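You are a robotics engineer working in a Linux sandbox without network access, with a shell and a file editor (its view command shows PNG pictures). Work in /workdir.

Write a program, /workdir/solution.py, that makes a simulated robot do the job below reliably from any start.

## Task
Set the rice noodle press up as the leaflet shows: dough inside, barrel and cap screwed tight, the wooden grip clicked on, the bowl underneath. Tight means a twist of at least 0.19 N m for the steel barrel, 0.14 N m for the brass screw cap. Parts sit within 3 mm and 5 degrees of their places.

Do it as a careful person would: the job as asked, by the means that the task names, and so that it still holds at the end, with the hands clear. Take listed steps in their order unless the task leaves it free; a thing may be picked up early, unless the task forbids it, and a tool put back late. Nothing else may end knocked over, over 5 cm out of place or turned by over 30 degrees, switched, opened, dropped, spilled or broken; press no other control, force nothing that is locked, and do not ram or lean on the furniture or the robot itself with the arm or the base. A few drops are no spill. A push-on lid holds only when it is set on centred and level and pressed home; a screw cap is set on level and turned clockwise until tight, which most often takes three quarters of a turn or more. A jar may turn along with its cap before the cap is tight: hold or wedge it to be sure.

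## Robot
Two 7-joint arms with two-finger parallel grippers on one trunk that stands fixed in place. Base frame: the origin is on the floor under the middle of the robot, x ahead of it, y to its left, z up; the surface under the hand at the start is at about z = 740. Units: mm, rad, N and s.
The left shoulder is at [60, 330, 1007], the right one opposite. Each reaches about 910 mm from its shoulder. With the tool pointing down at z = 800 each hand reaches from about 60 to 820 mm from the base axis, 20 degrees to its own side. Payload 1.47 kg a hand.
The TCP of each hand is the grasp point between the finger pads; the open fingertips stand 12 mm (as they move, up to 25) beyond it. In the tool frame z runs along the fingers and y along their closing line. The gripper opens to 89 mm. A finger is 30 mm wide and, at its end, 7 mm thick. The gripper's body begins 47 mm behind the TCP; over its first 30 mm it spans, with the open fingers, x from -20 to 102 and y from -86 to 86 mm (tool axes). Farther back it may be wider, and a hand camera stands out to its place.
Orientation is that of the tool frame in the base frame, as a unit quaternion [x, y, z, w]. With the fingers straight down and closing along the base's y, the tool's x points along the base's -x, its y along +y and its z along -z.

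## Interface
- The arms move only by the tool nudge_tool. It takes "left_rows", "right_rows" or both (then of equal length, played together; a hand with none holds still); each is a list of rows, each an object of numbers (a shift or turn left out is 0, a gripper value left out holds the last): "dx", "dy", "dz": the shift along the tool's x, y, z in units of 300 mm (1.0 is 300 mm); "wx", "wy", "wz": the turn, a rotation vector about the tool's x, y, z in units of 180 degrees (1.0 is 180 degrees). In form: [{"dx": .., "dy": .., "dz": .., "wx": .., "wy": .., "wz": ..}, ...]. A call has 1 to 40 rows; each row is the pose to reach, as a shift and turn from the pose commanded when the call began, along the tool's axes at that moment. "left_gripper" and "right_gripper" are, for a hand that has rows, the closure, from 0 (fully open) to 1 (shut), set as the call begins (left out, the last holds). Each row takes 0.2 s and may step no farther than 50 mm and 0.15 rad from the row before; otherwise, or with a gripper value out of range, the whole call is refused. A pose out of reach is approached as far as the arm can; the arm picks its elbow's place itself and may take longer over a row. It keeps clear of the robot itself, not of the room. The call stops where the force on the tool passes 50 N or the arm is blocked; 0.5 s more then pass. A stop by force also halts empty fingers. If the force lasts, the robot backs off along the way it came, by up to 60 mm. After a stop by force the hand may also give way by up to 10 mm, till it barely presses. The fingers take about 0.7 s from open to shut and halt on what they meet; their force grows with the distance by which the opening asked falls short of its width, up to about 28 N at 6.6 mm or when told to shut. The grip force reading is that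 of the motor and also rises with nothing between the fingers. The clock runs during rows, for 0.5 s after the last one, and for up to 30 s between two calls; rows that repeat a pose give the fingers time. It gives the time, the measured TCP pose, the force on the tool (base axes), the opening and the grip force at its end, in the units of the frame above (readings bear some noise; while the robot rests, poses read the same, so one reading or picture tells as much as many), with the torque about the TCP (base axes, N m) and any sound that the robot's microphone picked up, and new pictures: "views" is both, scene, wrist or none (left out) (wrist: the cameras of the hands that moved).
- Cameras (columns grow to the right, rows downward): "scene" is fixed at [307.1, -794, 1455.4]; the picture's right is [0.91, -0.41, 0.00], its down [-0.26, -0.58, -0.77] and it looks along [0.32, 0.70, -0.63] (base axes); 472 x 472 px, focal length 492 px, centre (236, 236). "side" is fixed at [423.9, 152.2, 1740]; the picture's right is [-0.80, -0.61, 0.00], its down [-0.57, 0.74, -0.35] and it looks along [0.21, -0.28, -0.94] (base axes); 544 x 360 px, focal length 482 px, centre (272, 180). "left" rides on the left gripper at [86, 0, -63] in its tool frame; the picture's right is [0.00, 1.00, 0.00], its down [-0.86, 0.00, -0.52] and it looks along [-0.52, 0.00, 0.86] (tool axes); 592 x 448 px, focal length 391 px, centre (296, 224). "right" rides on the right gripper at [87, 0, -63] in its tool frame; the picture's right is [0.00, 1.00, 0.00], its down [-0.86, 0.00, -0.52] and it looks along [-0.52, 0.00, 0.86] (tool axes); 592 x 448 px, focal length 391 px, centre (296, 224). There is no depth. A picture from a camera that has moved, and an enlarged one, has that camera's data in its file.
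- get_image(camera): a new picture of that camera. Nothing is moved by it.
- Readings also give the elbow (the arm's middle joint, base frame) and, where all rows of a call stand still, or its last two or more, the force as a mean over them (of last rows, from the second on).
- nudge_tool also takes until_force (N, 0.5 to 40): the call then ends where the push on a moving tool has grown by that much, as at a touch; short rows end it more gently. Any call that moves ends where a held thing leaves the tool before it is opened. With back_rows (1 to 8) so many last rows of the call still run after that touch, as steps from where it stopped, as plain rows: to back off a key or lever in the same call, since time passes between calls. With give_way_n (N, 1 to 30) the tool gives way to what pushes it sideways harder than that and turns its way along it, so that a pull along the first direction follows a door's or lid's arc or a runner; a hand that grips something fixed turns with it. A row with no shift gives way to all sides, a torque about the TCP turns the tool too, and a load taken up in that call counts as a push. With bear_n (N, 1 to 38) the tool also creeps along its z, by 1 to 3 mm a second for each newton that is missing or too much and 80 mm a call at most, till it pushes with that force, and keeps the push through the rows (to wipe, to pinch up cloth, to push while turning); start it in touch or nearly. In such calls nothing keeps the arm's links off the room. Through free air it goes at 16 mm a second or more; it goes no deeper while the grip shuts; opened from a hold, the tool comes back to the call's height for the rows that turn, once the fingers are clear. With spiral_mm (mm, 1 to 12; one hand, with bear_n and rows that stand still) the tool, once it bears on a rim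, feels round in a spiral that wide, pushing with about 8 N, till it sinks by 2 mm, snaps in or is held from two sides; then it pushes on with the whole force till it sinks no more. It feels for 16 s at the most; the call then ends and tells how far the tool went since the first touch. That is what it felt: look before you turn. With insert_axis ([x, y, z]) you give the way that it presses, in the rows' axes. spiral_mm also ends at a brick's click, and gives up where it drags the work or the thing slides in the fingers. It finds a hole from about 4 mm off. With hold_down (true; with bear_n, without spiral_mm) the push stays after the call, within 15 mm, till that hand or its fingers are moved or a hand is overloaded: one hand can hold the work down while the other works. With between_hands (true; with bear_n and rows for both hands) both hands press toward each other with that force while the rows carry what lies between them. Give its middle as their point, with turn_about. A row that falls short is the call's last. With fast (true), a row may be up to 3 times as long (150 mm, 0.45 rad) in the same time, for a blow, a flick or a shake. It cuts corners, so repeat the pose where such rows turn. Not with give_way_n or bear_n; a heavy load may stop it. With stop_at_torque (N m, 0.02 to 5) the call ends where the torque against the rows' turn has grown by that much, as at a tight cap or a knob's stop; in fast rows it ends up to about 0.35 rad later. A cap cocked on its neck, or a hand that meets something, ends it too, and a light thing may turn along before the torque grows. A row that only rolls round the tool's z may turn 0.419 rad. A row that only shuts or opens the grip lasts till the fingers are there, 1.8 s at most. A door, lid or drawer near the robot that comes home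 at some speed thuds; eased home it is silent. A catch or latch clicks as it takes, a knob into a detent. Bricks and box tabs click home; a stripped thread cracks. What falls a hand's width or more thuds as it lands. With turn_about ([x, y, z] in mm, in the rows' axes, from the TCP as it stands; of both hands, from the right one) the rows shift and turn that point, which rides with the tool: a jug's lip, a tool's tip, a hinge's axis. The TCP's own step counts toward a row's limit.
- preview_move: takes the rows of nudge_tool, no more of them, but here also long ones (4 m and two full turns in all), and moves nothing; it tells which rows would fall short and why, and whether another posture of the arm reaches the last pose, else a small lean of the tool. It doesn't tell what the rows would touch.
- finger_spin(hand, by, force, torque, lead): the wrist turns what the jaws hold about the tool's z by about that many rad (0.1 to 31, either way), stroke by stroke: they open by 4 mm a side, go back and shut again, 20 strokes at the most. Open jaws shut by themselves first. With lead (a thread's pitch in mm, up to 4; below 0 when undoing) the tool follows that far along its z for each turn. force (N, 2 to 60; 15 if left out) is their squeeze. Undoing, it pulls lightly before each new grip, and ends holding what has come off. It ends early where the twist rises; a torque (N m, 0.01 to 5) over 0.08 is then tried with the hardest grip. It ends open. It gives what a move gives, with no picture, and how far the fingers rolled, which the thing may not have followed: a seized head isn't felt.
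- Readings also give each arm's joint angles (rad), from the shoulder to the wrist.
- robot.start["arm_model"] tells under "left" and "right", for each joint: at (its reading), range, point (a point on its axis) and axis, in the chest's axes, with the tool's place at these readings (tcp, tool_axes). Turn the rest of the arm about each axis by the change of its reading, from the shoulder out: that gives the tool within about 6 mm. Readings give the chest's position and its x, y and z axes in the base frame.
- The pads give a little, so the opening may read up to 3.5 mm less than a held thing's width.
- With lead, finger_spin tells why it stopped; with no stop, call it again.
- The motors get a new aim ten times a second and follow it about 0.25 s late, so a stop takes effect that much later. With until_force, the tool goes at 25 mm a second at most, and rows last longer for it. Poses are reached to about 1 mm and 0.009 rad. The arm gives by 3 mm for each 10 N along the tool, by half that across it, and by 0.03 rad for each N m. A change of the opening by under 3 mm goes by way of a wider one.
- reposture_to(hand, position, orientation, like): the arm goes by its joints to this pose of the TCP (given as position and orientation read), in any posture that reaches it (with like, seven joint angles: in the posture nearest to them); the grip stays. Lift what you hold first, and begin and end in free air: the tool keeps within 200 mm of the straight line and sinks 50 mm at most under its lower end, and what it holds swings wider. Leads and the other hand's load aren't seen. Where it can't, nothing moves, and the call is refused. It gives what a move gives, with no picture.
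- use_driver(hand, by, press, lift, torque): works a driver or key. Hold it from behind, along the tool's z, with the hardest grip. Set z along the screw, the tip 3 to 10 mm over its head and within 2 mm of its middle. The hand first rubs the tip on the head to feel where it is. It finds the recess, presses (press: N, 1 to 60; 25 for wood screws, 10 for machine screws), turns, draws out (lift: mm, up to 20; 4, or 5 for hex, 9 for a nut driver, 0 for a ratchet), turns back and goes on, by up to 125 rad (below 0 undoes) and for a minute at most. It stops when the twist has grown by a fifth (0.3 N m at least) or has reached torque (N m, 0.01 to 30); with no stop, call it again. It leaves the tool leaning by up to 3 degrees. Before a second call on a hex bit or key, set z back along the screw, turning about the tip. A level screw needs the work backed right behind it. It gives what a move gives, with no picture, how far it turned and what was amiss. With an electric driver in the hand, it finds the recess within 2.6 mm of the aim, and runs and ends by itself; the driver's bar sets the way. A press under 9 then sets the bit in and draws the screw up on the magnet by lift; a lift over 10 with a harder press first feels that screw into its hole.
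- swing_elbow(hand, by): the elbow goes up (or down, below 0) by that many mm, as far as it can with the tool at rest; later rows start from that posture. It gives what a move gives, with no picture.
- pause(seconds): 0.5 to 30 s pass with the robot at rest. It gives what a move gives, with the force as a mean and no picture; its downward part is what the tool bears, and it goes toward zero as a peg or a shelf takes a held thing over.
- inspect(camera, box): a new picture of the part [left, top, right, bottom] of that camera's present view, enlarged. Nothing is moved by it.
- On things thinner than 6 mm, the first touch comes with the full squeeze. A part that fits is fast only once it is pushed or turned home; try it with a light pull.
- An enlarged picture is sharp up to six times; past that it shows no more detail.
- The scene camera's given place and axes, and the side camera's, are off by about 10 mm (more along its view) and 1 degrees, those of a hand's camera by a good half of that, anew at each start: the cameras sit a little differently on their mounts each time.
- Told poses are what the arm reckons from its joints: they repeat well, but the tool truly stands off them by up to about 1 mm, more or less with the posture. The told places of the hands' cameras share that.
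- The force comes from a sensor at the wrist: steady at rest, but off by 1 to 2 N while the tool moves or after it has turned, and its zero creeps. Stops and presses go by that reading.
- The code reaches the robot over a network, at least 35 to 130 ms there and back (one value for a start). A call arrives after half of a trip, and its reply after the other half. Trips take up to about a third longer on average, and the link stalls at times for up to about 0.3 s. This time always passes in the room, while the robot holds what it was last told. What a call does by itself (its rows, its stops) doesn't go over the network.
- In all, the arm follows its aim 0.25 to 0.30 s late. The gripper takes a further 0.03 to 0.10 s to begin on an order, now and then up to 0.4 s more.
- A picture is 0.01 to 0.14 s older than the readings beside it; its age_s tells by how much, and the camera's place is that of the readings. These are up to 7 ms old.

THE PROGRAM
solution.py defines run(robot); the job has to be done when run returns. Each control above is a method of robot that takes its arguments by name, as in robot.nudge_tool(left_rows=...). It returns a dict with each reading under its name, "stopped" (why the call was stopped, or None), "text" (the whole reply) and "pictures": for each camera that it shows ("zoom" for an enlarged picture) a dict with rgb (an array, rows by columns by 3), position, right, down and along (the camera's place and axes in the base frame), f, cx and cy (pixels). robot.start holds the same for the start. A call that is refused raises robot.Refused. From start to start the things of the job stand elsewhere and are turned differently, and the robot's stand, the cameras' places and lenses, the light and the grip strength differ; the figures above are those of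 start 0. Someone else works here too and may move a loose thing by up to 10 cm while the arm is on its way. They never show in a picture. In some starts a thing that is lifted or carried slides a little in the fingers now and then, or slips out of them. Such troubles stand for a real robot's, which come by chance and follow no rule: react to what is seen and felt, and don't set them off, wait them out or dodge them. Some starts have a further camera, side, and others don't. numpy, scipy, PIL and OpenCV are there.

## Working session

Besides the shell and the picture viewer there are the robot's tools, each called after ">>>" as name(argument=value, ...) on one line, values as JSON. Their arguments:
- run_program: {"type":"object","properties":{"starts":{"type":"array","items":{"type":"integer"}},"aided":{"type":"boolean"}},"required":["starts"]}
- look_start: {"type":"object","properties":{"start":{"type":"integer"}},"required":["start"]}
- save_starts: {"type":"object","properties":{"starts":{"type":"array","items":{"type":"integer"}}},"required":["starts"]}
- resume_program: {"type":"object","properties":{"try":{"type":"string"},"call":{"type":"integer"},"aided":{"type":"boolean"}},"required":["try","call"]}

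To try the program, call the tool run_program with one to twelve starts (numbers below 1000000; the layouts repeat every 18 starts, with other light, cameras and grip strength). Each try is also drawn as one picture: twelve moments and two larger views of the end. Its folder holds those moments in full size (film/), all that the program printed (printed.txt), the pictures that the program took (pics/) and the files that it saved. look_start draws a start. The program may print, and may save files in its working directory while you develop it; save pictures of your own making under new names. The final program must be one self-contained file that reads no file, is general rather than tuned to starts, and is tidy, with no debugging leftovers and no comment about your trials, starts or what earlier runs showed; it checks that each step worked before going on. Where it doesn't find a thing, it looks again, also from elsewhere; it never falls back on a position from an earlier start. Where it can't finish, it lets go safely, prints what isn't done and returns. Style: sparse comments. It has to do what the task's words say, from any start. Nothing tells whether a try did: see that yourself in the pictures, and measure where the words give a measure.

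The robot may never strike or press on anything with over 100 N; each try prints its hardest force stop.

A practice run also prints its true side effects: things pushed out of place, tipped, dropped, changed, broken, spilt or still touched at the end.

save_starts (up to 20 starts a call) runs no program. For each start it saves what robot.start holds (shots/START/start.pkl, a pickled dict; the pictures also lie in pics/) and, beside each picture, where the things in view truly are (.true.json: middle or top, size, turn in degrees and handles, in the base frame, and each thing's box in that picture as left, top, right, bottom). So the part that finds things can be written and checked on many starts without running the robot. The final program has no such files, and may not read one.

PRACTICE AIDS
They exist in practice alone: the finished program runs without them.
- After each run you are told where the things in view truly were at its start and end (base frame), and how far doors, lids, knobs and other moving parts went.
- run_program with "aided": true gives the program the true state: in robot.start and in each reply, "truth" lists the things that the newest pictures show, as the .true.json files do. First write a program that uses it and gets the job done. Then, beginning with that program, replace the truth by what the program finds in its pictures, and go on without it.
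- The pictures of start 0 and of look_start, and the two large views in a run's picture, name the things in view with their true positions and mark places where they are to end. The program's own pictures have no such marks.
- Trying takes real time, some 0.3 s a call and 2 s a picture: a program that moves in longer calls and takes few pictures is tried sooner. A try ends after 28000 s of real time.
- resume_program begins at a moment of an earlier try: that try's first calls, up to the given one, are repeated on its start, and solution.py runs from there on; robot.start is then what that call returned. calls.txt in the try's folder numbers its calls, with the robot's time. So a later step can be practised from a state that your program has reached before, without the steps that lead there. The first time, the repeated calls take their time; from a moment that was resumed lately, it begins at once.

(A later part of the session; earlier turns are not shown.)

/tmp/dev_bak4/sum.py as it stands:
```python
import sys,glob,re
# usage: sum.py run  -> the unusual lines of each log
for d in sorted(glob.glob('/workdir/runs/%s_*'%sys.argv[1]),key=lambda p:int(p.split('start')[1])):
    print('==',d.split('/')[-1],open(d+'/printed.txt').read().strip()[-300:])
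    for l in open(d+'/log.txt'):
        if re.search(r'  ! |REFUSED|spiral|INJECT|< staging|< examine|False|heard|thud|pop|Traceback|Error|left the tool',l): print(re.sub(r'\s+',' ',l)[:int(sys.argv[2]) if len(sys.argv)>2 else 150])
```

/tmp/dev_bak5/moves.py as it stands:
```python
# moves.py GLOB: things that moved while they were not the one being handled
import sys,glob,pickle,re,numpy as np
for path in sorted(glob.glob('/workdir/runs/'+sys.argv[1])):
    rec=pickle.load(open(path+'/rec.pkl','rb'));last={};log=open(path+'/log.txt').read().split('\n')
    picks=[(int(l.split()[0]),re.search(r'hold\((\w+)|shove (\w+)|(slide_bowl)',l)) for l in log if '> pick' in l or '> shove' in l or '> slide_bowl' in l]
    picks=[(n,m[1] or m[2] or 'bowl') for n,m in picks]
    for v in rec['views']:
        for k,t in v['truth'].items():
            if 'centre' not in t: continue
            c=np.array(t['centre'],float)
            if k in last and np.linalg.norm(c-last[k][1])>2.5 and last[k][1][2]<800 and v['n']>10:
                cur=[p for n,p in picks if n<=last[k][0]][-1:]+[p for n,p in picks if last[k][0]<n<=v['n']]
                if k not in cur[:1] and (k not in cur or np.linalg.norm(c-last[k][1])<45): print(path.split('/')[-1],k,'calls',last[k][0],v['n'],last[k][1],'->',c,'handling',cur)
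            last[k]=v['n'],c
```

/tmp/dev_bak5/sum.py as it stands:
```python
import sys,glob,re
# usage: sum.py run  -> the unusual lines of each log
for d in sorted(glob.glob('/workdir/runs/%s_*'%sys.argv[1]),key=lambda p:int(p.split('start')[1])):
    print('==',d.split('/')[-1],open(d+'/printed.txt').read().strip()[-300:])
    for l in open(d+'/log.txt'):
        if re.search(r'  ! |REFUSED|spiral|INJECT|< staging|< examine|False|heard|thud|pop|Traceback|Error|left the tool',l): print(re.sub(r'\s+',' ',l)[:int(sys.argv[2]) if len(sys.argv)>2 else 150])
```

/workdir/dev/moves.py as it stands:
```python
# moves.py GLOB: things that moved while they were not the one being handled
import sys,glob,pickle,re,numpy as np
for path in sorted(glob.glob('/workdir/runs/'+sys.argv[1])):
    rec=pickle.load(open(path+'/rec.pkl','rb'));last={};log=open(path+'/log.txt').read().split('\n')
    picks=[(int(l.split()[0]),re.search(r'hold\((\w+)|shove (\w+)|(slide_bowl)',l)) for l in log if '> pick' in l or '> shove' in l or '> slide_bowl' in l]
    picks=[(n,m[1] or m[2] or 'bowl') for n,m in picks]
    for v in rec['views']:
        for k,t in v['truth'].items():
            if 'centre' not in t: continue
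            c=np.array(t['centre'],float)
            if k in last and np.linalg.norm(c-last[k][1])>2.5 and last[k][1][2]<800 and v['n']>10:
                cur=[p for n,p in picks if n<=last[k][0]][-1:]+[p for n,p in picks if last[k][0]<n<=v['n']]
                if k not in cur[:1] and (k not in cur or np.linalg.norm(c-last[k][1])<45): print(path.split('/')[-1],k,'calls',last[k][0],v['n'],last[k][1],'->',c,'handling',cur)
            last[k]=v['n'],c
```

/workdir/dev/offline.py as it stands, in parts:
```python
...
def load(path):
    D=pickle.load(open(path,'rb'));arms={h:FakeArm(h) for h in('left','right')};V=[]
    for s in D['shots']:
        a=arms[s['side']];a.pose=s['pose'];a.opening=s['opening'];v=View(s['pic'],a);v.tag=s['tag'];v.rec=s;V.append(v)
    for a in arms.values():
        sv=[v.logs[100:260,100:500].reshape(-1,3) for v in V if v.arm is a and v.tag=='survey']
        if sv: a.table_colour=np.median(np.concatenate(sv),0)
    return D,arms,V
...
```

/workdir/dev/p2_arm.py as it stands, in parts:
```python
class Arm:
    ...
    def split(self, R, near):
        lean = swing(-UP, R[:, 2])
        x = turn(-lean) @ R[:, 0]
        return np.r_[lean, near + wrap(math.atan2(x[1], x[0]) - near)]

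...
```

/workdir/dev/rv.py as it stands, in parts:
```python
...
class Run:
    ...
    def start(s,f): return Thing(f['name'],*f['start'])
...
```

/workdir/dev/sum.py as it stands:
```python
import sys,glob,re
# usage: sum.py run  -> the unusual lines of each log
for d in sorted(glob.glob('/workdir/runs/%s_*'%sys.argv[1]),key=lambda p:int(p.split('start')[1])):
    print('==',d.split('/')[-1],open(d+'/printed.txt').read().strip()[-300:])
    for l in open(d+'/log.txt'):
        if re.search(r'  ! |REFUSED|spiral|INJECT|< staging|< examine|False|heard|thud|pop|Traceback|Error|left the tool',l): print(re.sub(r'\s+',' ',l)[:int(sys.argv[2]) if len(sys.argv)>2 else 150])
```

```bash
cd /workdir; python3 dev/sum.py 031; python3 dev/moves.py '031_*'; grep -n "fit_part cap" runs/031_start34/log.txt | head -2; sed -n '/fit_part cap/,$p' runs/031_start34/log.txt | cut -c1-220 | head -70
```

```text
== 031_start31 t 599 calls 258
 39 89.8 < examine dough[793.1 59.2 740.6]^0 s0.87 m63 | err [0.1 0.2 1.1] tilt 0 age 0 
 204 469.5 ! slide_bowl the bowl is not seen under the outlet 
 204 469.5 ! place_bowl the bowl is not seen under the outlet 
 204 469.5 > shove bowl[652.6 -0.7 740. ]^0 s0.84 m55 stroke(R lean 1.09 [565. -1. 769.]->[630. -1. 769.] drag False w106) 
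 219 513.5 < examine bowl[707.1 -6.1 740.4]^0 s0.94 m125 | err [-0.9 -0.1 0.9] tilt 0 age 0 
== 031_start32 t 462 calls 189
 39 93.2 < examine dough[471.8 272.5 741.5]^0 s0.72 m42 | err [0.8 0.5 2. ] tilt 0 age 0 
== 031_start33 t 734 calls 304
 39 93.3 < examine dough[608.8 190.5 744.9]^15 s0.89 m69 | err [-0. 0.6 0.6] tilt 14 age 0 
 39 93.3 < staging plan(L hold(dough 0.00 o51) yaw -0.2 cost 0.1 -> dough[500. 360. 740.]^0 s0.00 m0) 
 52 123.7 < staging plan(L hold(cap 0.18 o73) yaw -0.3 cost 9.1 -> cap[ 500. -160. 740.]^0 s0.00 m0) 
 94 196.7 stop: row 11 (left hand): the held thing left the tool [579.7, 96.5, 934.5] [0.4, -0.7, 0.1] 0.0 
 94 196.7 ! insert the left arm was stopped on its way 
 94 196.7 ! fit_part the left arm was stopped on its way 
 104 213.6 < examine barrel[654.6 -11.4 742.9]^8 s0.55 m58 | err [ 185.4 -134.8 21.8] tilt 93 age 0 
 113 246.7 < examine barrel[ 501.7 -158.4 746. ]^0 s0.00 m6 | err [ 34.7 -288.4 25.5] tilt 93 age 0 
 139 309.1 < examine barrel[510.1 151.3 770.7]^93 s0.44 m65 | err [ 0.8 -0.1 -0.1] tilt 93 age 0 
 139 309.1 < staging plan(L hold(barrel -0.84 o65) yaw -5.8 cost 4.0 -> barrel[480. 200. 740.]^0 s0.00 m0) 
== 031_start34 Not done: cap, grip, bowl (the right arm was stopped on its way).
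t 562 calls 224
 38 93.5 < examine dough[494.6 301.9 740.6]^0 s0.69 m43 | err [-0.4 0.9 1.1] tilt 0 age 0 
 152 368.3 < screw False 
 152 368.3 ! fit_part the cap is not seated 
 164 388.6 < examine cap[649.3 -0. 916.1]^0 s0.40 m29 | err [-0.7 -0. 1.1] tilt 0 age 0 
 172 415.3 < examine cap[649.8 0.1 915.2]^0 s0.66 m59 | err [-0.2 0.1 0.2] tilt 0 age 0 
 172 415.3 < staging plan(R hold(cap 0.12 o73) yaw 0.7 cost 2.6 -> cap[ 640. -220. 740.]^0 s0.00 m0) 
 182 453.7 stop: row 5 (right hand): the held thing left the tool [647.0, -5.3, 1014.7] [1.2, -0.8, 0.2] 0.0 
 182 453.7 ! set_down the right arm was stopped on its way 
 182 453.7 ! ready the right arm was stopped on its way 
 182 453.7 ! fit_part the right arm was stopped on its way 
 194 481.0 < examine cap[695.6 75.6 777.3]^64 s0.26 m5 | err [ 47.7 84.3 -143.3] tilt 0 age 0 
 202 508.8 < examine cap[649.4 0.1 915. ]^0 s0.78 m66 | err [-0.6 0.1 0. ] tilt 0 age 0 
 202 508.8 < staging plan(R hold(cap 0.12 o73) yaw 0.5 cost 2.5 -> cap[ 640. -220. 740.]^0 s0.00 m0) 
 212 543.5 ! set_down the right arm was stopped on its way 
 212 543.5 ! ready the right arm was stopped on its way 
 212 543.5 ! fit_part the right arm was stopped on its way 
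 214 545.6 ! set_down the right arm was stopped on its way 
 214 545.6 ! ready the right arm was stopped on its way 
 214 545.6 ! fit_part the right arm was stopped on its way 
 216 547.9 stop: row 4 (right hand): the held thing left the tool [643.1, 0.8, 990.7] [0.9, -1.4, -0.6] 16.3 
 216 547.9 ! set_down the right arm was stopped on its way 
 216 547.9 ! ready the right arm was stopped on its way 
 216 547.9 ! fit_part the right arm was stopped on its way 
 220 552.4 reposture [2.873, -1.065, -1.573, 1.091, -1.147, 1.677, 0.377] stopped (right hand): the held thing left the tool; the commanded pose is no
 221 554.7 ! set_down the right arm does not reach 
== 031_start35 t 534 calls 218
 38 89.1 < examine dough[619.9 247.4 741.2]^0 s0.83 m55 | err [0.9 0.4 1.7] tilt 0 age 0 
 136 313.2 ! pick the cap is not where it was 
 136 313.2 ! fit_part the cap is not where it was 
 145 328.6 < examine cap[ 661.2 -212.9 740. ]^0 s0.82 m71 | err [0.2 0.1 0. ] tilt 0 age 0 
== 031_start38 t 574 calls 226
 38 94.4 < examine dough[640. 164.1 759.4]^90 s0.97 m62 | err [-1.1 -0.4 1.6] tilt 90 age 0 
 38 94.4 < staging plan(L hold(dough -0.84 o51) yaw -1.5 cost 4.3 -> dough[540. 340. 740.]^0 s0.00 m0) 
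 51 130.0 ! set_down the dough is not where it was 
 51 130.0 ! ready the dough is not where it was 
 60 148.3 < examine dough[539.7 340.4 741.5]^0 s0.79 m48 | err [-0.3 0.4 1. ] tilt 180 age 12 
 60 148.3 < staging plan(R hold(grip 0.84 o63) yaw 0.3 cost 5.8 -> grip[ 660. -180. 740.]^0 s0.00 m0) 
65: 129  299.6  > fit_part cap
79: 152  368.3  > fit_part cap
 129  299.6  > fit_part cap
 129  299.6    > ready cap
 129  299.6    > pick plan(R hold(cap 0.24 o73) yaw 0.2 cost 0.3 -> cap[650.9   0.9 987. ]^0 s0.00 m0)
 133  310.1      fit verify cap s=0.62 m=68 foot [ 564.9 -265.7  740. ] d [-1.1 -0.3  0. ] da 0.000 lean 0.0 | err [-2.1 -0.7  0. ] prior [-1.  -0.4  0. ] tilt 0
 137  314.5      fit verify cap s=0.86 m=78 foot [ 564.6 -265.7  740. ] d [-0.3  0.   0. ] da 0.000 lean 0.0 | err [-2.4 -0.7  0. ] prior [-2.1 -0.7  0. ] tilt 0
 138  316.5    > insert R 0.70
 140  320.9      fit regauge cap s=0.79 m=68 foot [649.4  -0.6 988.4] d [0.  0.  0.6] da 0.000 lean 0.2 | err [-1.6 -1.6  0.4] prior [-1.6 -1.6 -0.2] tilt 0
 144  332.7      stop: row 38 (right hand): touch  [645.4, -3.9, 942.5] [-2.0, -1.6, -2.4] 57.0
 145  332.7      fit regauge cap s=0.67 m=46 foot [649.   -0.8 919. ] d [0.  0.  3.1] da 0.000 lean 0.1 | err [-1.9 -1.8  0. ] prior [-1.9 -1.8 -3.1] tilt 0
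 146  333.9    > screw cap
 150  366.3      spin ['fingers rolled: 0.733', 'strokes: 6', 'stopped: the arm has no room for the strokes']
 151  367.2      spin ['fingers rolled: 0.0', 'strokes: 0', 'stopped: the wrist has no room to roll']
 152  368.3    < screw False 
 152  368.3  ! fit_part the cap is not seated
 152  368.3  > fit_part cap
 152  368.3    > ready cap
 152  368.3      > search cap
 152  368.3        > examine cap [649.7  -0.2 785. ]
 156  373.3          reposture [2.909, -1.183, -1.538, 1.087, -1.206, 1.656, 0.855] stopped (right hand): the force on the tool passed its limit at 50 N (the readings are from after the stop); the commanded pose is now t
 164  388.6        < examine cap[649.3  -0.  916.1]^0 s0.40 m29 | err [-0.7 -0.   1.1] tilt 0 age 0
 164  388.6        > examine cap [649.3  -0.  926.1]
 172  415.3        < examine cap[649.8   0.1 915.2]^0 s0.66 m59 | err [-0.2  0.1  0.2] tilt 0 age 0
 172  415.3      < search True 
 172  415.3      > staging cap[649.8   0.1 915.2]^0 s0.66 m59
 172  415.3      < staging plan(R hold(cap 0.12 o73) yaw 0.7 cost 2.6 -> cap[ 640. -220.  740.]^0 s0.00 m0) 
 172  415.3      > pick plan(R hold(cap 0.12 o73) yaw 0.7 cost 2.6 -> cap[ 640. -220.  740.]^0 s0.00 m0)
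 176  445.7        fit verify cap s=0.62 m=54 foot [649.   -0.5 915.7] d [-0.8 -0.6  0.4] da 0.000 lean 0.0 | err [-1.  -0.5  0.7] prior [-0.2  0.1  0.2] tilt 0
 180  450.3        fit verify cap s=0.64 m=57 foot [648.8  -0.7 915.9] d [-0.3 -0.2  0.2] da 0.000 lean 0.0 | err [-1.2 -0.7  0.9] prior [-1.  -0.5  0.7] tilt 0
 181  452.1      > set_down R [ 637.4 -220.5  764.8] R
 182  453.7        stop: row 5 (right hand): the held thing left the tool  [647.0, -5.3, 1014.7] [1.2, -0.8, 0.2] 0.0
 182  453.7      ! set_down the right arm was stopped on its way
 182  453.7    ! ready the right arm was stopped on its way
 182  453.7  ! fit_part the right arm was stopped on its way
 182  453.7  > fit_part cap
 182  453.7    > ready cap
 184  455.8      > search cap
 184  455.8        > examine cap [647.2  -1.2 785. ]
 194  481.0        < examine cap[695.6  75.6 777.3]^64 s0.26 m5 | err [  47.7   84.3 -143.3] tilt 0 age 0
 194  481.0        > examine cap [647.2  -1.2 981.7]
 202  508.8        < examine cap[649.4   0.1 915. ]^0 s0.78 m66 | err [-0.6  0.1  0. ] tilt 0 age 0
 202  508.8      < search True 
 202  508.8      > staging cap[649.4   0.1 915. ]^0 s0.78 m66
 202  508.8      < staging plan(R hold(cap 0.12 o73) yaw 0.5 cost 2.5 -> cap[ 640. -220.  740.]^0 s0.00 m0) 
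 202  508.8      > pick plan(R hold(cap 0.12 o73) yaw 0.5 cost 2.5 -> cap[ 640. -220.  740.]^0 s0.00 m0)
 206  535.8        fit verify cap s=0.53 m=56 foot [648.3  -0.2 915.5] d [-1.1 -0.3  0.5] da 0.000 lean 0.0 | err [-1.7 -0.2  0.5] prior [-0.6  0.1  0. ] tilt 0
 210  540.4        fit verify cap s=0.61 m=65 foot [648.2  -0.3 915.6] d [-0.1 -0.1  0.1] da 0.000 lean 0.0 | err [-1.8 -0.3  0.6] prior [-1.7 -0.2  0.5] tilt 0
 211  542.1      > set_down R [ 637.6 -220.4  765.5] R
 212  543.5        stop: row 4 (right hand): the force on the tool passed its limit at 50 N (the readings are from after the stop)  [645.4, -2.6, 948.7] [2.6, -0.3, -0.5] 57.3
 212  543.5      ! set_down the right arm was stopped on its way
 212  543.5    ! ready the right arm was stopped on its way
 212  543.5  ! fit_part the right arm was stopped on its way
 212  543.5  > fit_part cap
 212  543.5    > ready cap
 213  544.3      > set_down R [646.1  -1.5 940.6] R
 214  545.6        stop: row 4 (right hand): the force on the tool passed its limit at 50 N (the readings are from after the stop)  [645.0, -2.9, 954.5] [2.0, 0.2, -3.1] 56.0
 214  545.6      ! set_down the right arm was stopped on its way
 214  545.6    ! ready the right arm was stopped on its way
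 214  545.6  ! fit_part the right arm was stopped on its way
 214  545.6  > fit_part cap
 214  545.6    > ready cap
 215  546.5      > set_down R [646.1  -1.5 940.6] R
 216  547.9        stop: row 4 (right hand): the held thing left the tool  [643.1, 0.8, 990.7] [0.9, -1.4, -0.6] 16.3
 216  547.9      ! set_down the right arm was stopped on its way
 216  547.9    ! ready the right arm was stopped on its way
 216  547.9  ! fit_part the right arm was stopped on its way
 216  547.9  > withdraw
 217  548.7    > set_down R [646.1  -1.5 940.6] R
 220  552.4      reposture [2.873, -1.065, -1.573, 1.091, -1.147, 1.677, 0.377] stopped (right hand): the held thing left the tool; the commanded pose is now the measured one
 221  554.7    ! set_down the right arm does not reach
```

View /workdir/runs/031_start34/film.png

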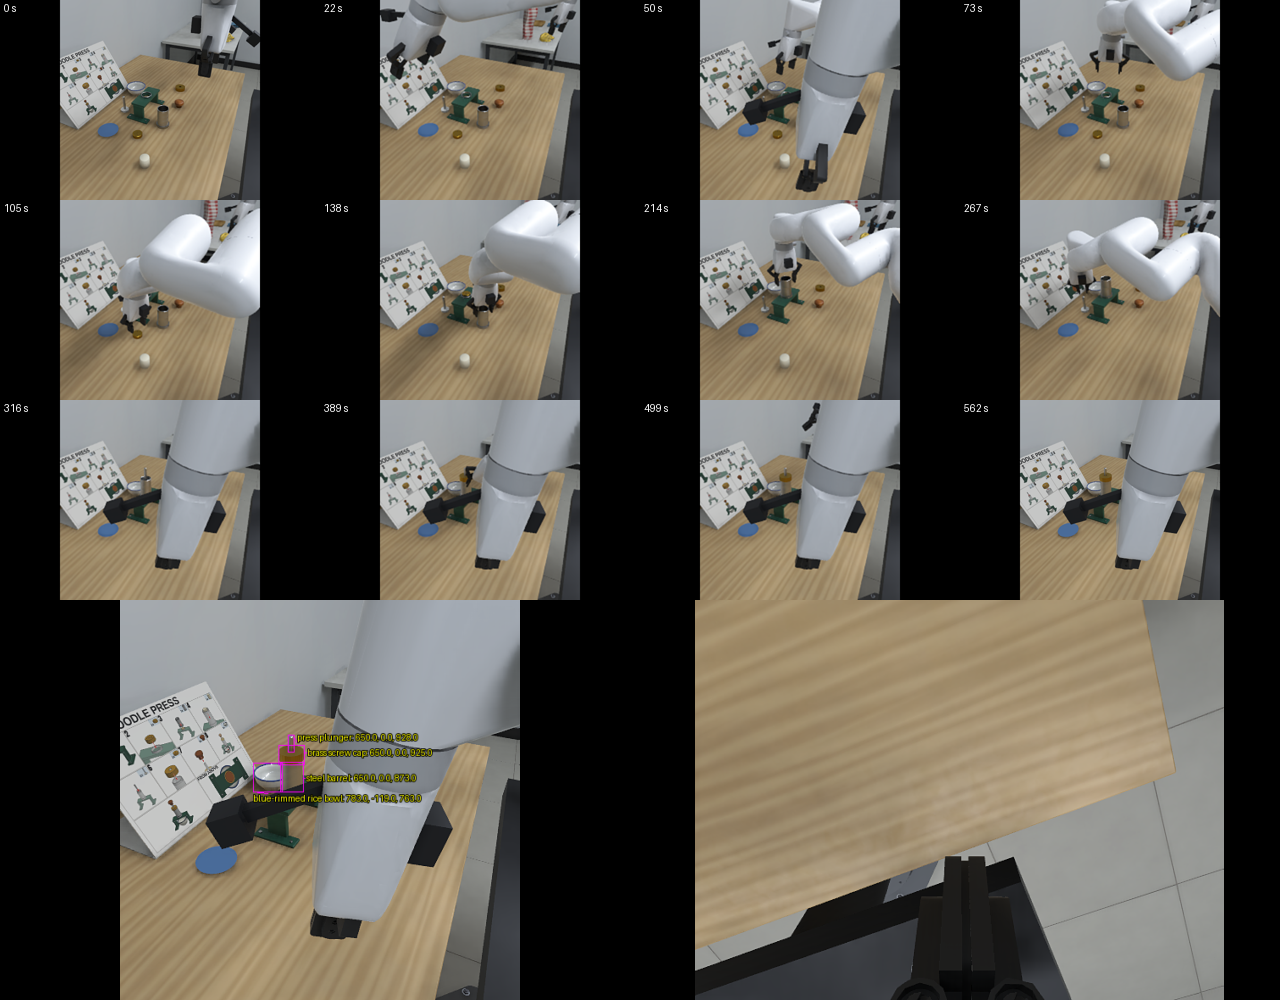

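```bash
cd /workdir; cat > /tmp/j.py <<'E'
import pickle,sys,re
rec=pickle.load(open(sys.argv[1]+'/rec.pkl','rb'));side=sys.argv[2];a,b=map(int,sys.argv[3:5])
last=None
for n,name,k,text in rec['calls']:
    if a<=n<=b:
        d=dict(l.split(': ',1) for l in text.split('\n') if ': ' in l)
        q=d.get(side+'_joint angles')
        if q and q!=last: print(n,name[:6],d.get('t'),q,d.get(side+'_position'),d.get(side+'_elbow'),(d.get('stopped') or '')[:70])
        last=q
E
python3 /tmp/j.py runs/031_start34 right 0 160; python3 - <<'E'
import pickle
s=pickle.load(open('/workdir/shots/0/start.pkl','rb'))
for j in s['arm_model']['right']['joints'] if isinstance(s['arm_model']['right'],dict) and 'joints' in s['arm_model']['right'] else [s['arm_model']['right']]: print(j)
E
```

```text
1 nudge_ 6.1 [1.459, -0.473, -0.864, 2.073, -0.36, 1.401, -2.424] [427.3, -177.9, 1050.0] [88.1, -436.9, 1282.9] 
3 nudge_ 15.2 [0.506, -0.794, -0.454, 2.391, -0.405, 1.384, -0.436] [367.1, -388.0, 1057.4] [-83.0, -435.0, 1246.0] 
4 nudge_ 18.5 [0.108, -0.819, -0.415, 2.431, -0.361, 1.299, 0.304] [339.2, -480.0, 1059.5] [-118.0, -371.0, 1242.0] 
7 nudge_ 25.0 [0.108, -0.819, -0.415, 2.431, -0.361, 1.299, 0.304] [339.2, -480.0, 1059.6] [-118.0, -371.0, 1242.0] 
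9 nudge_ 29.6 [0.108, -0.819, -0.415, 2.431, -0.361, 1.299, 0.304] [339.2, -479.9, 1059.6] [-118.0, -371.0, 1242.0] 
10 nudge_ 33.0 [0.464, -0.138, -0.454, 1.943, -0.082, 0.785, 0.04] [618.8, -339.6, 1122.0] [76.1, -347.9, 1303.9] 
12 nudge_ 36.0 [0.606, 0.042, -0.166, 1.752, -0.291, 0.864, 0.578] [618.6, -109.8, 1119.9] [117.9, -301.1, 1297.9] 
14 nudge_ 42.5 [0.466, 0.607, 0.126, 1.253, -0.08, 1.185, -1.613] [622.9, 15.0, 957.4] [245.0, -229.9, 1218.0] 
16 nudge_ 46.4 [0.595, 0.569, -0.086, 1.335, 0.045, 1.045, -0.604] [639.8, 12.1, 960.3] [229.9, -220.0, 1225.9] 
18 nudge_ 50.4 [0.679, 0.581, -0.272, 1.335, 0.18, 1.049, 0.478] [655.5, -14.9, 960.1] [226.9, -213.0, 1224.0] 
20 nudge_ 54.4 [0.784, 0.658, -0.482, 1.236, 0.314, 1.22, 1.496] [649.7, -31.3, 957.3] [229.9, -194.8, 1210.0] 
22 nudge_ 60.0 [0.532, -1.002, -0.634, 2.396, -0.63, 1.468, 0.565] [340.3, -480.4, 1060.3] [-117.2, -470.1, 1200.0] 
23 nudge_ 65.1 [0.532, -1.002, -0.634, 2.396, -0.628, 1.468, 0.565] [340.5, -480.2, 1060.3] [-116.9, -470.0, 1201.1] 
25 nudge_ 69.0 [0.532, -1.0, -0.634, 2.396, -0.628, 1.468, 0.565] [340.5, -480.2, 1060.3] [-116.9, -470.0, 1201.1] 
27 nudge_ 73.2 [0.532, -1.0, -0.634, 2.396, -0.628, 1.468, 0.565] [340.5, -480.2, 1060.3] [-116.9, -470.0, 1201.1] 
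29 nudge_ 77.0 [0.531, -1.0, -0.634, 2.396, -0.628, 1.468, 0.565] [340.5, -480.2, 1060.3] [-116.9, -470.0, 1201.1] 
31 nudge_ 83.5 [0.531, -1.0, -0.632, 2.396, -0.628, 1.468, 0.565] [340.6, -480.1, 1060.3] [-116.9, -470.0, 1201.1] 
33 nudge_ 87.1 [0.531, -1.0, -0.632, 2.396, -0.628, 1.468, 0.565] [340.5, -480.2, 1060.3] [-116.9, -470.0, 1201.1] 
35 nudge_ 90.7 [0.531, -1.0, -0.632, 2.396, -0.628, 1.466, 0.565] [340.5, -480.2, 1060.3] [-116.9, -470.0, 1201.1] 
37 nudge_ 93.5 [0.531, -1.0, -0.632, 2.396, -0.628, 1.466, 0.565] [340.5, -480.2, 1060.3] [-116.9, -470.0, 1201.1] 
39 nudge_ 105.3 [0.531, -1.0, -0.632, 2.396, -0.628, 1.466, 0.565] [340.5, -480.1, 1060.3] [-116.9, -470.0, 1201.1] 
41 nudge_ 106.4 [0.531, -1.0, -0.632, 2.396, -0.628, 1.466, 0.565] [340.5, -480.2, 1060.3] [-116.9, -470.0, 1201.1] 
46 nudge_ 112.4 [0.531, -1.0, -0.632, 2.396, -0.628, 1.466, 0.565] [340.5, -480.2, 1060.3] [-116.9, -470.0, 1201.1] 
47 nudge_ 115.7 [0.531, -1.0, -0.632, 2.396, -0.627, 1.466, 0.565] [340.6, -480.2, 1060.3] [-116.9, -470.0, 1201.1] 
49 nudge_ 116.9 [0.531, -1.0, -0.632, 2.396, -0.627, 1.466, 0.565] [340.5, -480.2, 1060.3] [-116.9, -470.0, 1201.1] 
52 nudge_ 121.0 [0.531, -1.0, -0.632, 2.396, -0.627, 1.466, 0.565] [340.5, -480.2, 1060.3] [-116.9, -470.0, 1201.1] 
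54 nudge_ 125.0 [0.529, -1.0, -0.632, 2.396, -0.627, 1.466, 0.565] [340.5, -480.2, 1060.3] [-116.9, -470.0, 1201.1] 
56 nudge_ 130.0 [0.529, -1.0, -0.632, 2.396, -0.627, 1.466, 0.565] [340.5, -480.2, 1060.3] [-116.9, -470.0, 1201.1] 
58 nudge_ 133.8 [0.529, -1.0, -0.632, 2.396, -0.627, 1.466, 0.564] [340.5, -480.2, 1060.3] [-116.9, -470.0, 1201.1] 
60 nudge_ 134.9 [0.529, -1.0, -0.632, 2.396, -0.627, 1.466, 0.564] [340.5, -480.2, 1060.3] [-116.9, -470.0, 1201.1] 
64 nudge_ 141.0 [0.529, -1.0, -0.632, 2.396, -0.627, 1.466, 0.564] [340.5, -480.2, 1060.3] [-116.9, -470.0, 1201.1] 
65 nudge_ 143.9 [0.529, -0.998, -0.632, 2.396, -0.627, 1.466, 0.564] [340.6, -480.2, 1060.3] [-116.9, -470.0, 1201.1] 
67 nudge_ 145.2 [0.529, -0.998, -0.632, 2.396, -0.627, 1.466, 0.564] [340.6, -480.2, 1060.3] [-116.9, -470.0, 1201.1] 
71 nudge_ 151.4 [0.529, -0.998, -0.632, 2.396, -0.627, 1.466, 0.564] [340.5, -480.2, 1060.3] [-116.9, -470.0, 1201.1] 
75 finger 213.9 [0.527, -0.998, -0.632, 2.396, -0.627, 1.464, 0.564] [340.5, -480.2, 1060.3] [-117.1, -469.1, 1201.2] the twist at the wrist rose to the torque asked for
80 nudge_ 222.1 [0.527, -0.998, -0.632, 2.396, -0.627, 1.464, 0.564] [340.5, -480.2, 1060.3] [-117.1, -469.1, 1201.2] 
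82 nudge_ 225.4 [0.527, -0.998, -0.632, 2.396, -0.625, 1.464, 0.564] [340.5, -480.2, 1060.3] [-117.1, -469.1, 1201.2] 
84 nudge_ 227.6 [0.527, -0.998, -0.632, 2.396, -0.627, 1.464, 0.564] [340.5, -480.2, 1060.3] [-117.1, -469.1, 1201.2] 
86 nudge_ 229.5 [0.527, -0.998, -0.632, 2.396, -0.625, 1.464, 0.564] [340.5, -480.2, 1060.3] [-117.1, -469.1, 1201.2] 
89 nudge_ 235.1 [0.527, -0.998, -0.632, 2.396, -0.625, 1.464, 0.564] [340.5, -480.2, 1060.3] [-117.1, -469.1, 1201.2] 
92 nudge_ 241.4 [0.527, -0.998, -0.632, 2.396, -0.625, 1.464, 0.564] [340.5, -480.2, 1060.3] [-117.1, -469.1, 1201.2] 
96 nudge_ 245.7 [0.527, -0.998, -0.632, 2.396, -0.625, 1.464, 0.564] [340.5, -480.2, 1060.3] [-117.1, -469.1, 1201.2] 
98 nudge_ 246.8 [0.527, -0.998, -0.632, 2.396, -0.625, 1.464, 0.564] [340.5, -480.2, 1060.3] [-117.1, -469.1, 1201.2] 
99 nudge_ 249.2 [0.527, -0.998, -0.632, 2.396, -0.625, 1.464, 0.562] [340.5, -480.2, 1060.3] [-117.1, -469.1, 1201.2] 
107 nudge_ 263.1 [0.527, -0.998, -0.63, 2.396, -0.625, 1.464, 0.562] [340.5, -480.1, 1060.3] [-116.8, -469.0, 1202.0] 
109 nudge_ 264.3 [0.527, -0.998, -0.632, 2.396, -0.625, 1.464, 0.562] [340.5, -480.2, 1060.3] [-116.8, -469.0, 1202.0] 
110 nudge_ 267.2 [0.525, -0.998, -0.63, 2.396, -0.625, 1.464, 0.562] [340.5, -480.2, 1060.3] [-116.8, -469.0, 1202.0] 
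112 nudge_ 268.2 [0.527, -0.998, -0.63, 2.396, -0.625, 1.464, 0.562] [340.5, -480.2, 1060.3] [-116.8, -469.0, 1202.0] 
113 nudge_ 271.3 [0.525, -0.998, -0.63, 2.396, -0.625, 1.464, 0.562] [340.5, -480.2, 1060.3] [-116.8, -469.0, 1202.0] 
118 nudge_ 275.7 [0.525, -0.998, -0.63, 2.396, -0.625, 1.464, 0.562] [340.5, -480.2, 1060.3] [-116.8, -469.0, 1202.0] 
121 nudge_ 280.3 [0.525, -0.997, -0.63, 2.396, -0.625, 1.464, 0.562] [340.5, -480.2, 1060.3] [-117.0, -468.9, 1201.9] 
126 nudge_ 290.2 [0.525, -0.997, -0.63, 2.396, -0.625, 1.464, 0.562] [340.5, -480.2, 1060.3] [-117.0, -468.9, 1201.9] 
132 nudge_ 310.1 [2.304, -0.436, -2.21, 2.276, -0.754, 0.461, 0.492] [560.1, -265.4, 808.6] [193.0, -414.8, 1258.9] 
134 nudge_ 311.2 [2.297, -0.435, -2.204, 2.276, -0.749, 0.463, 0.487] [560.5, -266.3, 810.3] [192.0, -415.1, 1260.1] 
135 nudge_ 313.4 [2.428, -0.515, -2.367, 2.26, -0.89, 0.391, 0.592] [559.9, -266.9, 770.6] [217.9, -418.1, 1243.9] 
136 nudge_ 314.5 [2.44, -0.524, -2.382, 2.257, -0.908, 0.384, 0.606] [560.1, -266.9, 766.5] [219.9, -418.1, 1242.0] 
138 nudge_ 316.5 [2.436, -0.525, -2.379, 2.257, -0.911, 0.384, 0.6] [559.9, -266.5, 766.6] [220.1, -419.2, 1242.1] 
139 nudge_ 320.9 [2.974, -0.752, -2.066, 1.258, -0.681, 1.248, 0.138] [645.7, -3.7, 1014.4] [283.1, -321.0, 1204.1] 
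141 nudge_ 322.1 [2.976, -0.754, -2.066, 1.258, -0.682, 1.248, 0.14] [645.2, -2.8, 1013.6] [282.9, -319.9, 1204.0] 
142 nudge_ 323.2 [2.979, -0.757, -2.068, 1.253, -0.682, 1.248, 0.138] [646.6, -3.3, 1013.4] [283.9, -320.1, 1203.1] 
144 nudge_ 332.7 [2.943, -0.796, -2.112, 1.41, -0.73, 1.084, 0.183] [645.4, -3.9, 942.5] [293.1, -331.2, 1193.2] 
146 nudge_ 333.9 [2.943, -0.794, -2.108, 1.408, -0.73, 1.084, 0.182] [646.1, -3.3, 944.8] [292.0, -331.1, 1193.0] 
147 nudge_ 335.6 [3.056, -1.243, -1.56, 1.009, -1.302, 1.698, 0.251] [647.9, -1.8, 942.8] [340.7, -301.1, 1102.0] 
148 nudge_ 336.8 [3.063, -1.244, -1.566, 0.998, -1.306, 1.695, 0.244] [650.6, -1.8, 940.8] [340.8, -299.0, 1101.2] 
150 finger 366.3 [3.081, -1.213, -1.621, 0.988, -1.265, 1.681, 0.948] [649.2, -0.2, 941.2] [338.0, -294.9, 1107.1] the arm has no room for the strokes
151 finger 367.2 [3.081, -1.213, -1.621, 0.988, -1.265, 1.682, 0.948] [649.2, -0.2, 941.2] [338.0, -294.9, 1107.1] the wrist has no room to roll
152 nudge_ 368.3 [3.079, -1.213, -1.62, 0.99, -1.265, 1.682, 0.948] [649.1, -0.2, 941.1] [338.0, -294.9, 1107.1] 
156 repost 373.3 [2.909, -1.183, -1.538, 1.087, -1.206, 1.656, 0.855] [658.1, -42.3, 977.9] [335.0, -341.0, 1120.1] 
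157 nudge_ 377.2 [1.929, -1.518, -1.67, 2.48, -2.604, 0.806, 2.22] [552.2, -108.4, 886.5] [212.1, -586.0, 1016.9] 
159 nudge_ 381.2 [2.539, -1.101, -1.546, 1.784, -1.429, 1.115, 0.749] [621.5, -17.6, 958.8] [305.1, -434.1, 1141.1] 
{'at': [1.34425, -0.67858, -0.71454, 2.0087, -0.42673, 1.67011, -2.437], 'range': [[-3.05433, 3.05433], [-2.02458, 2.05949], [-3.05433, 3.05433], [-0.05236, 3.15905], [-3.05433, 3.05433], [-1.65806, 3.10669], [-3.05433, 3.05433]], 'point': [[60.0, -330.0, 0.0], [60.0, -330.0, 0.0], [18.7, -509.2, 228.1], [59.1, -486.9, 253.0], [334.1, -294.9, 357.2], [334.1, -294.9, 357.2], [392.0, -245.7, 260.2]], 'axis': [[0.0, 0.0, 1.0], [-0.9744, 0.2246, 0.0], [-0.141, -0.6117, 0.7784], [-0.6215, 0.6668, 0.4114], [0.7577, 0.645, 0.0993], [-0.6481, 0.7615, -0.0005], [0.0003, -0.0003, -1.0]], 'slides': [False, False, False, False, False, False, False], 'tcp': [392.1, -245.7, 110.4], 'tool_axes': [[-1.0, -0.0005, -0.0003], [-0.0005, 1.0, -0.0003], [0.0003, -0.0003, -1.0]]}
```

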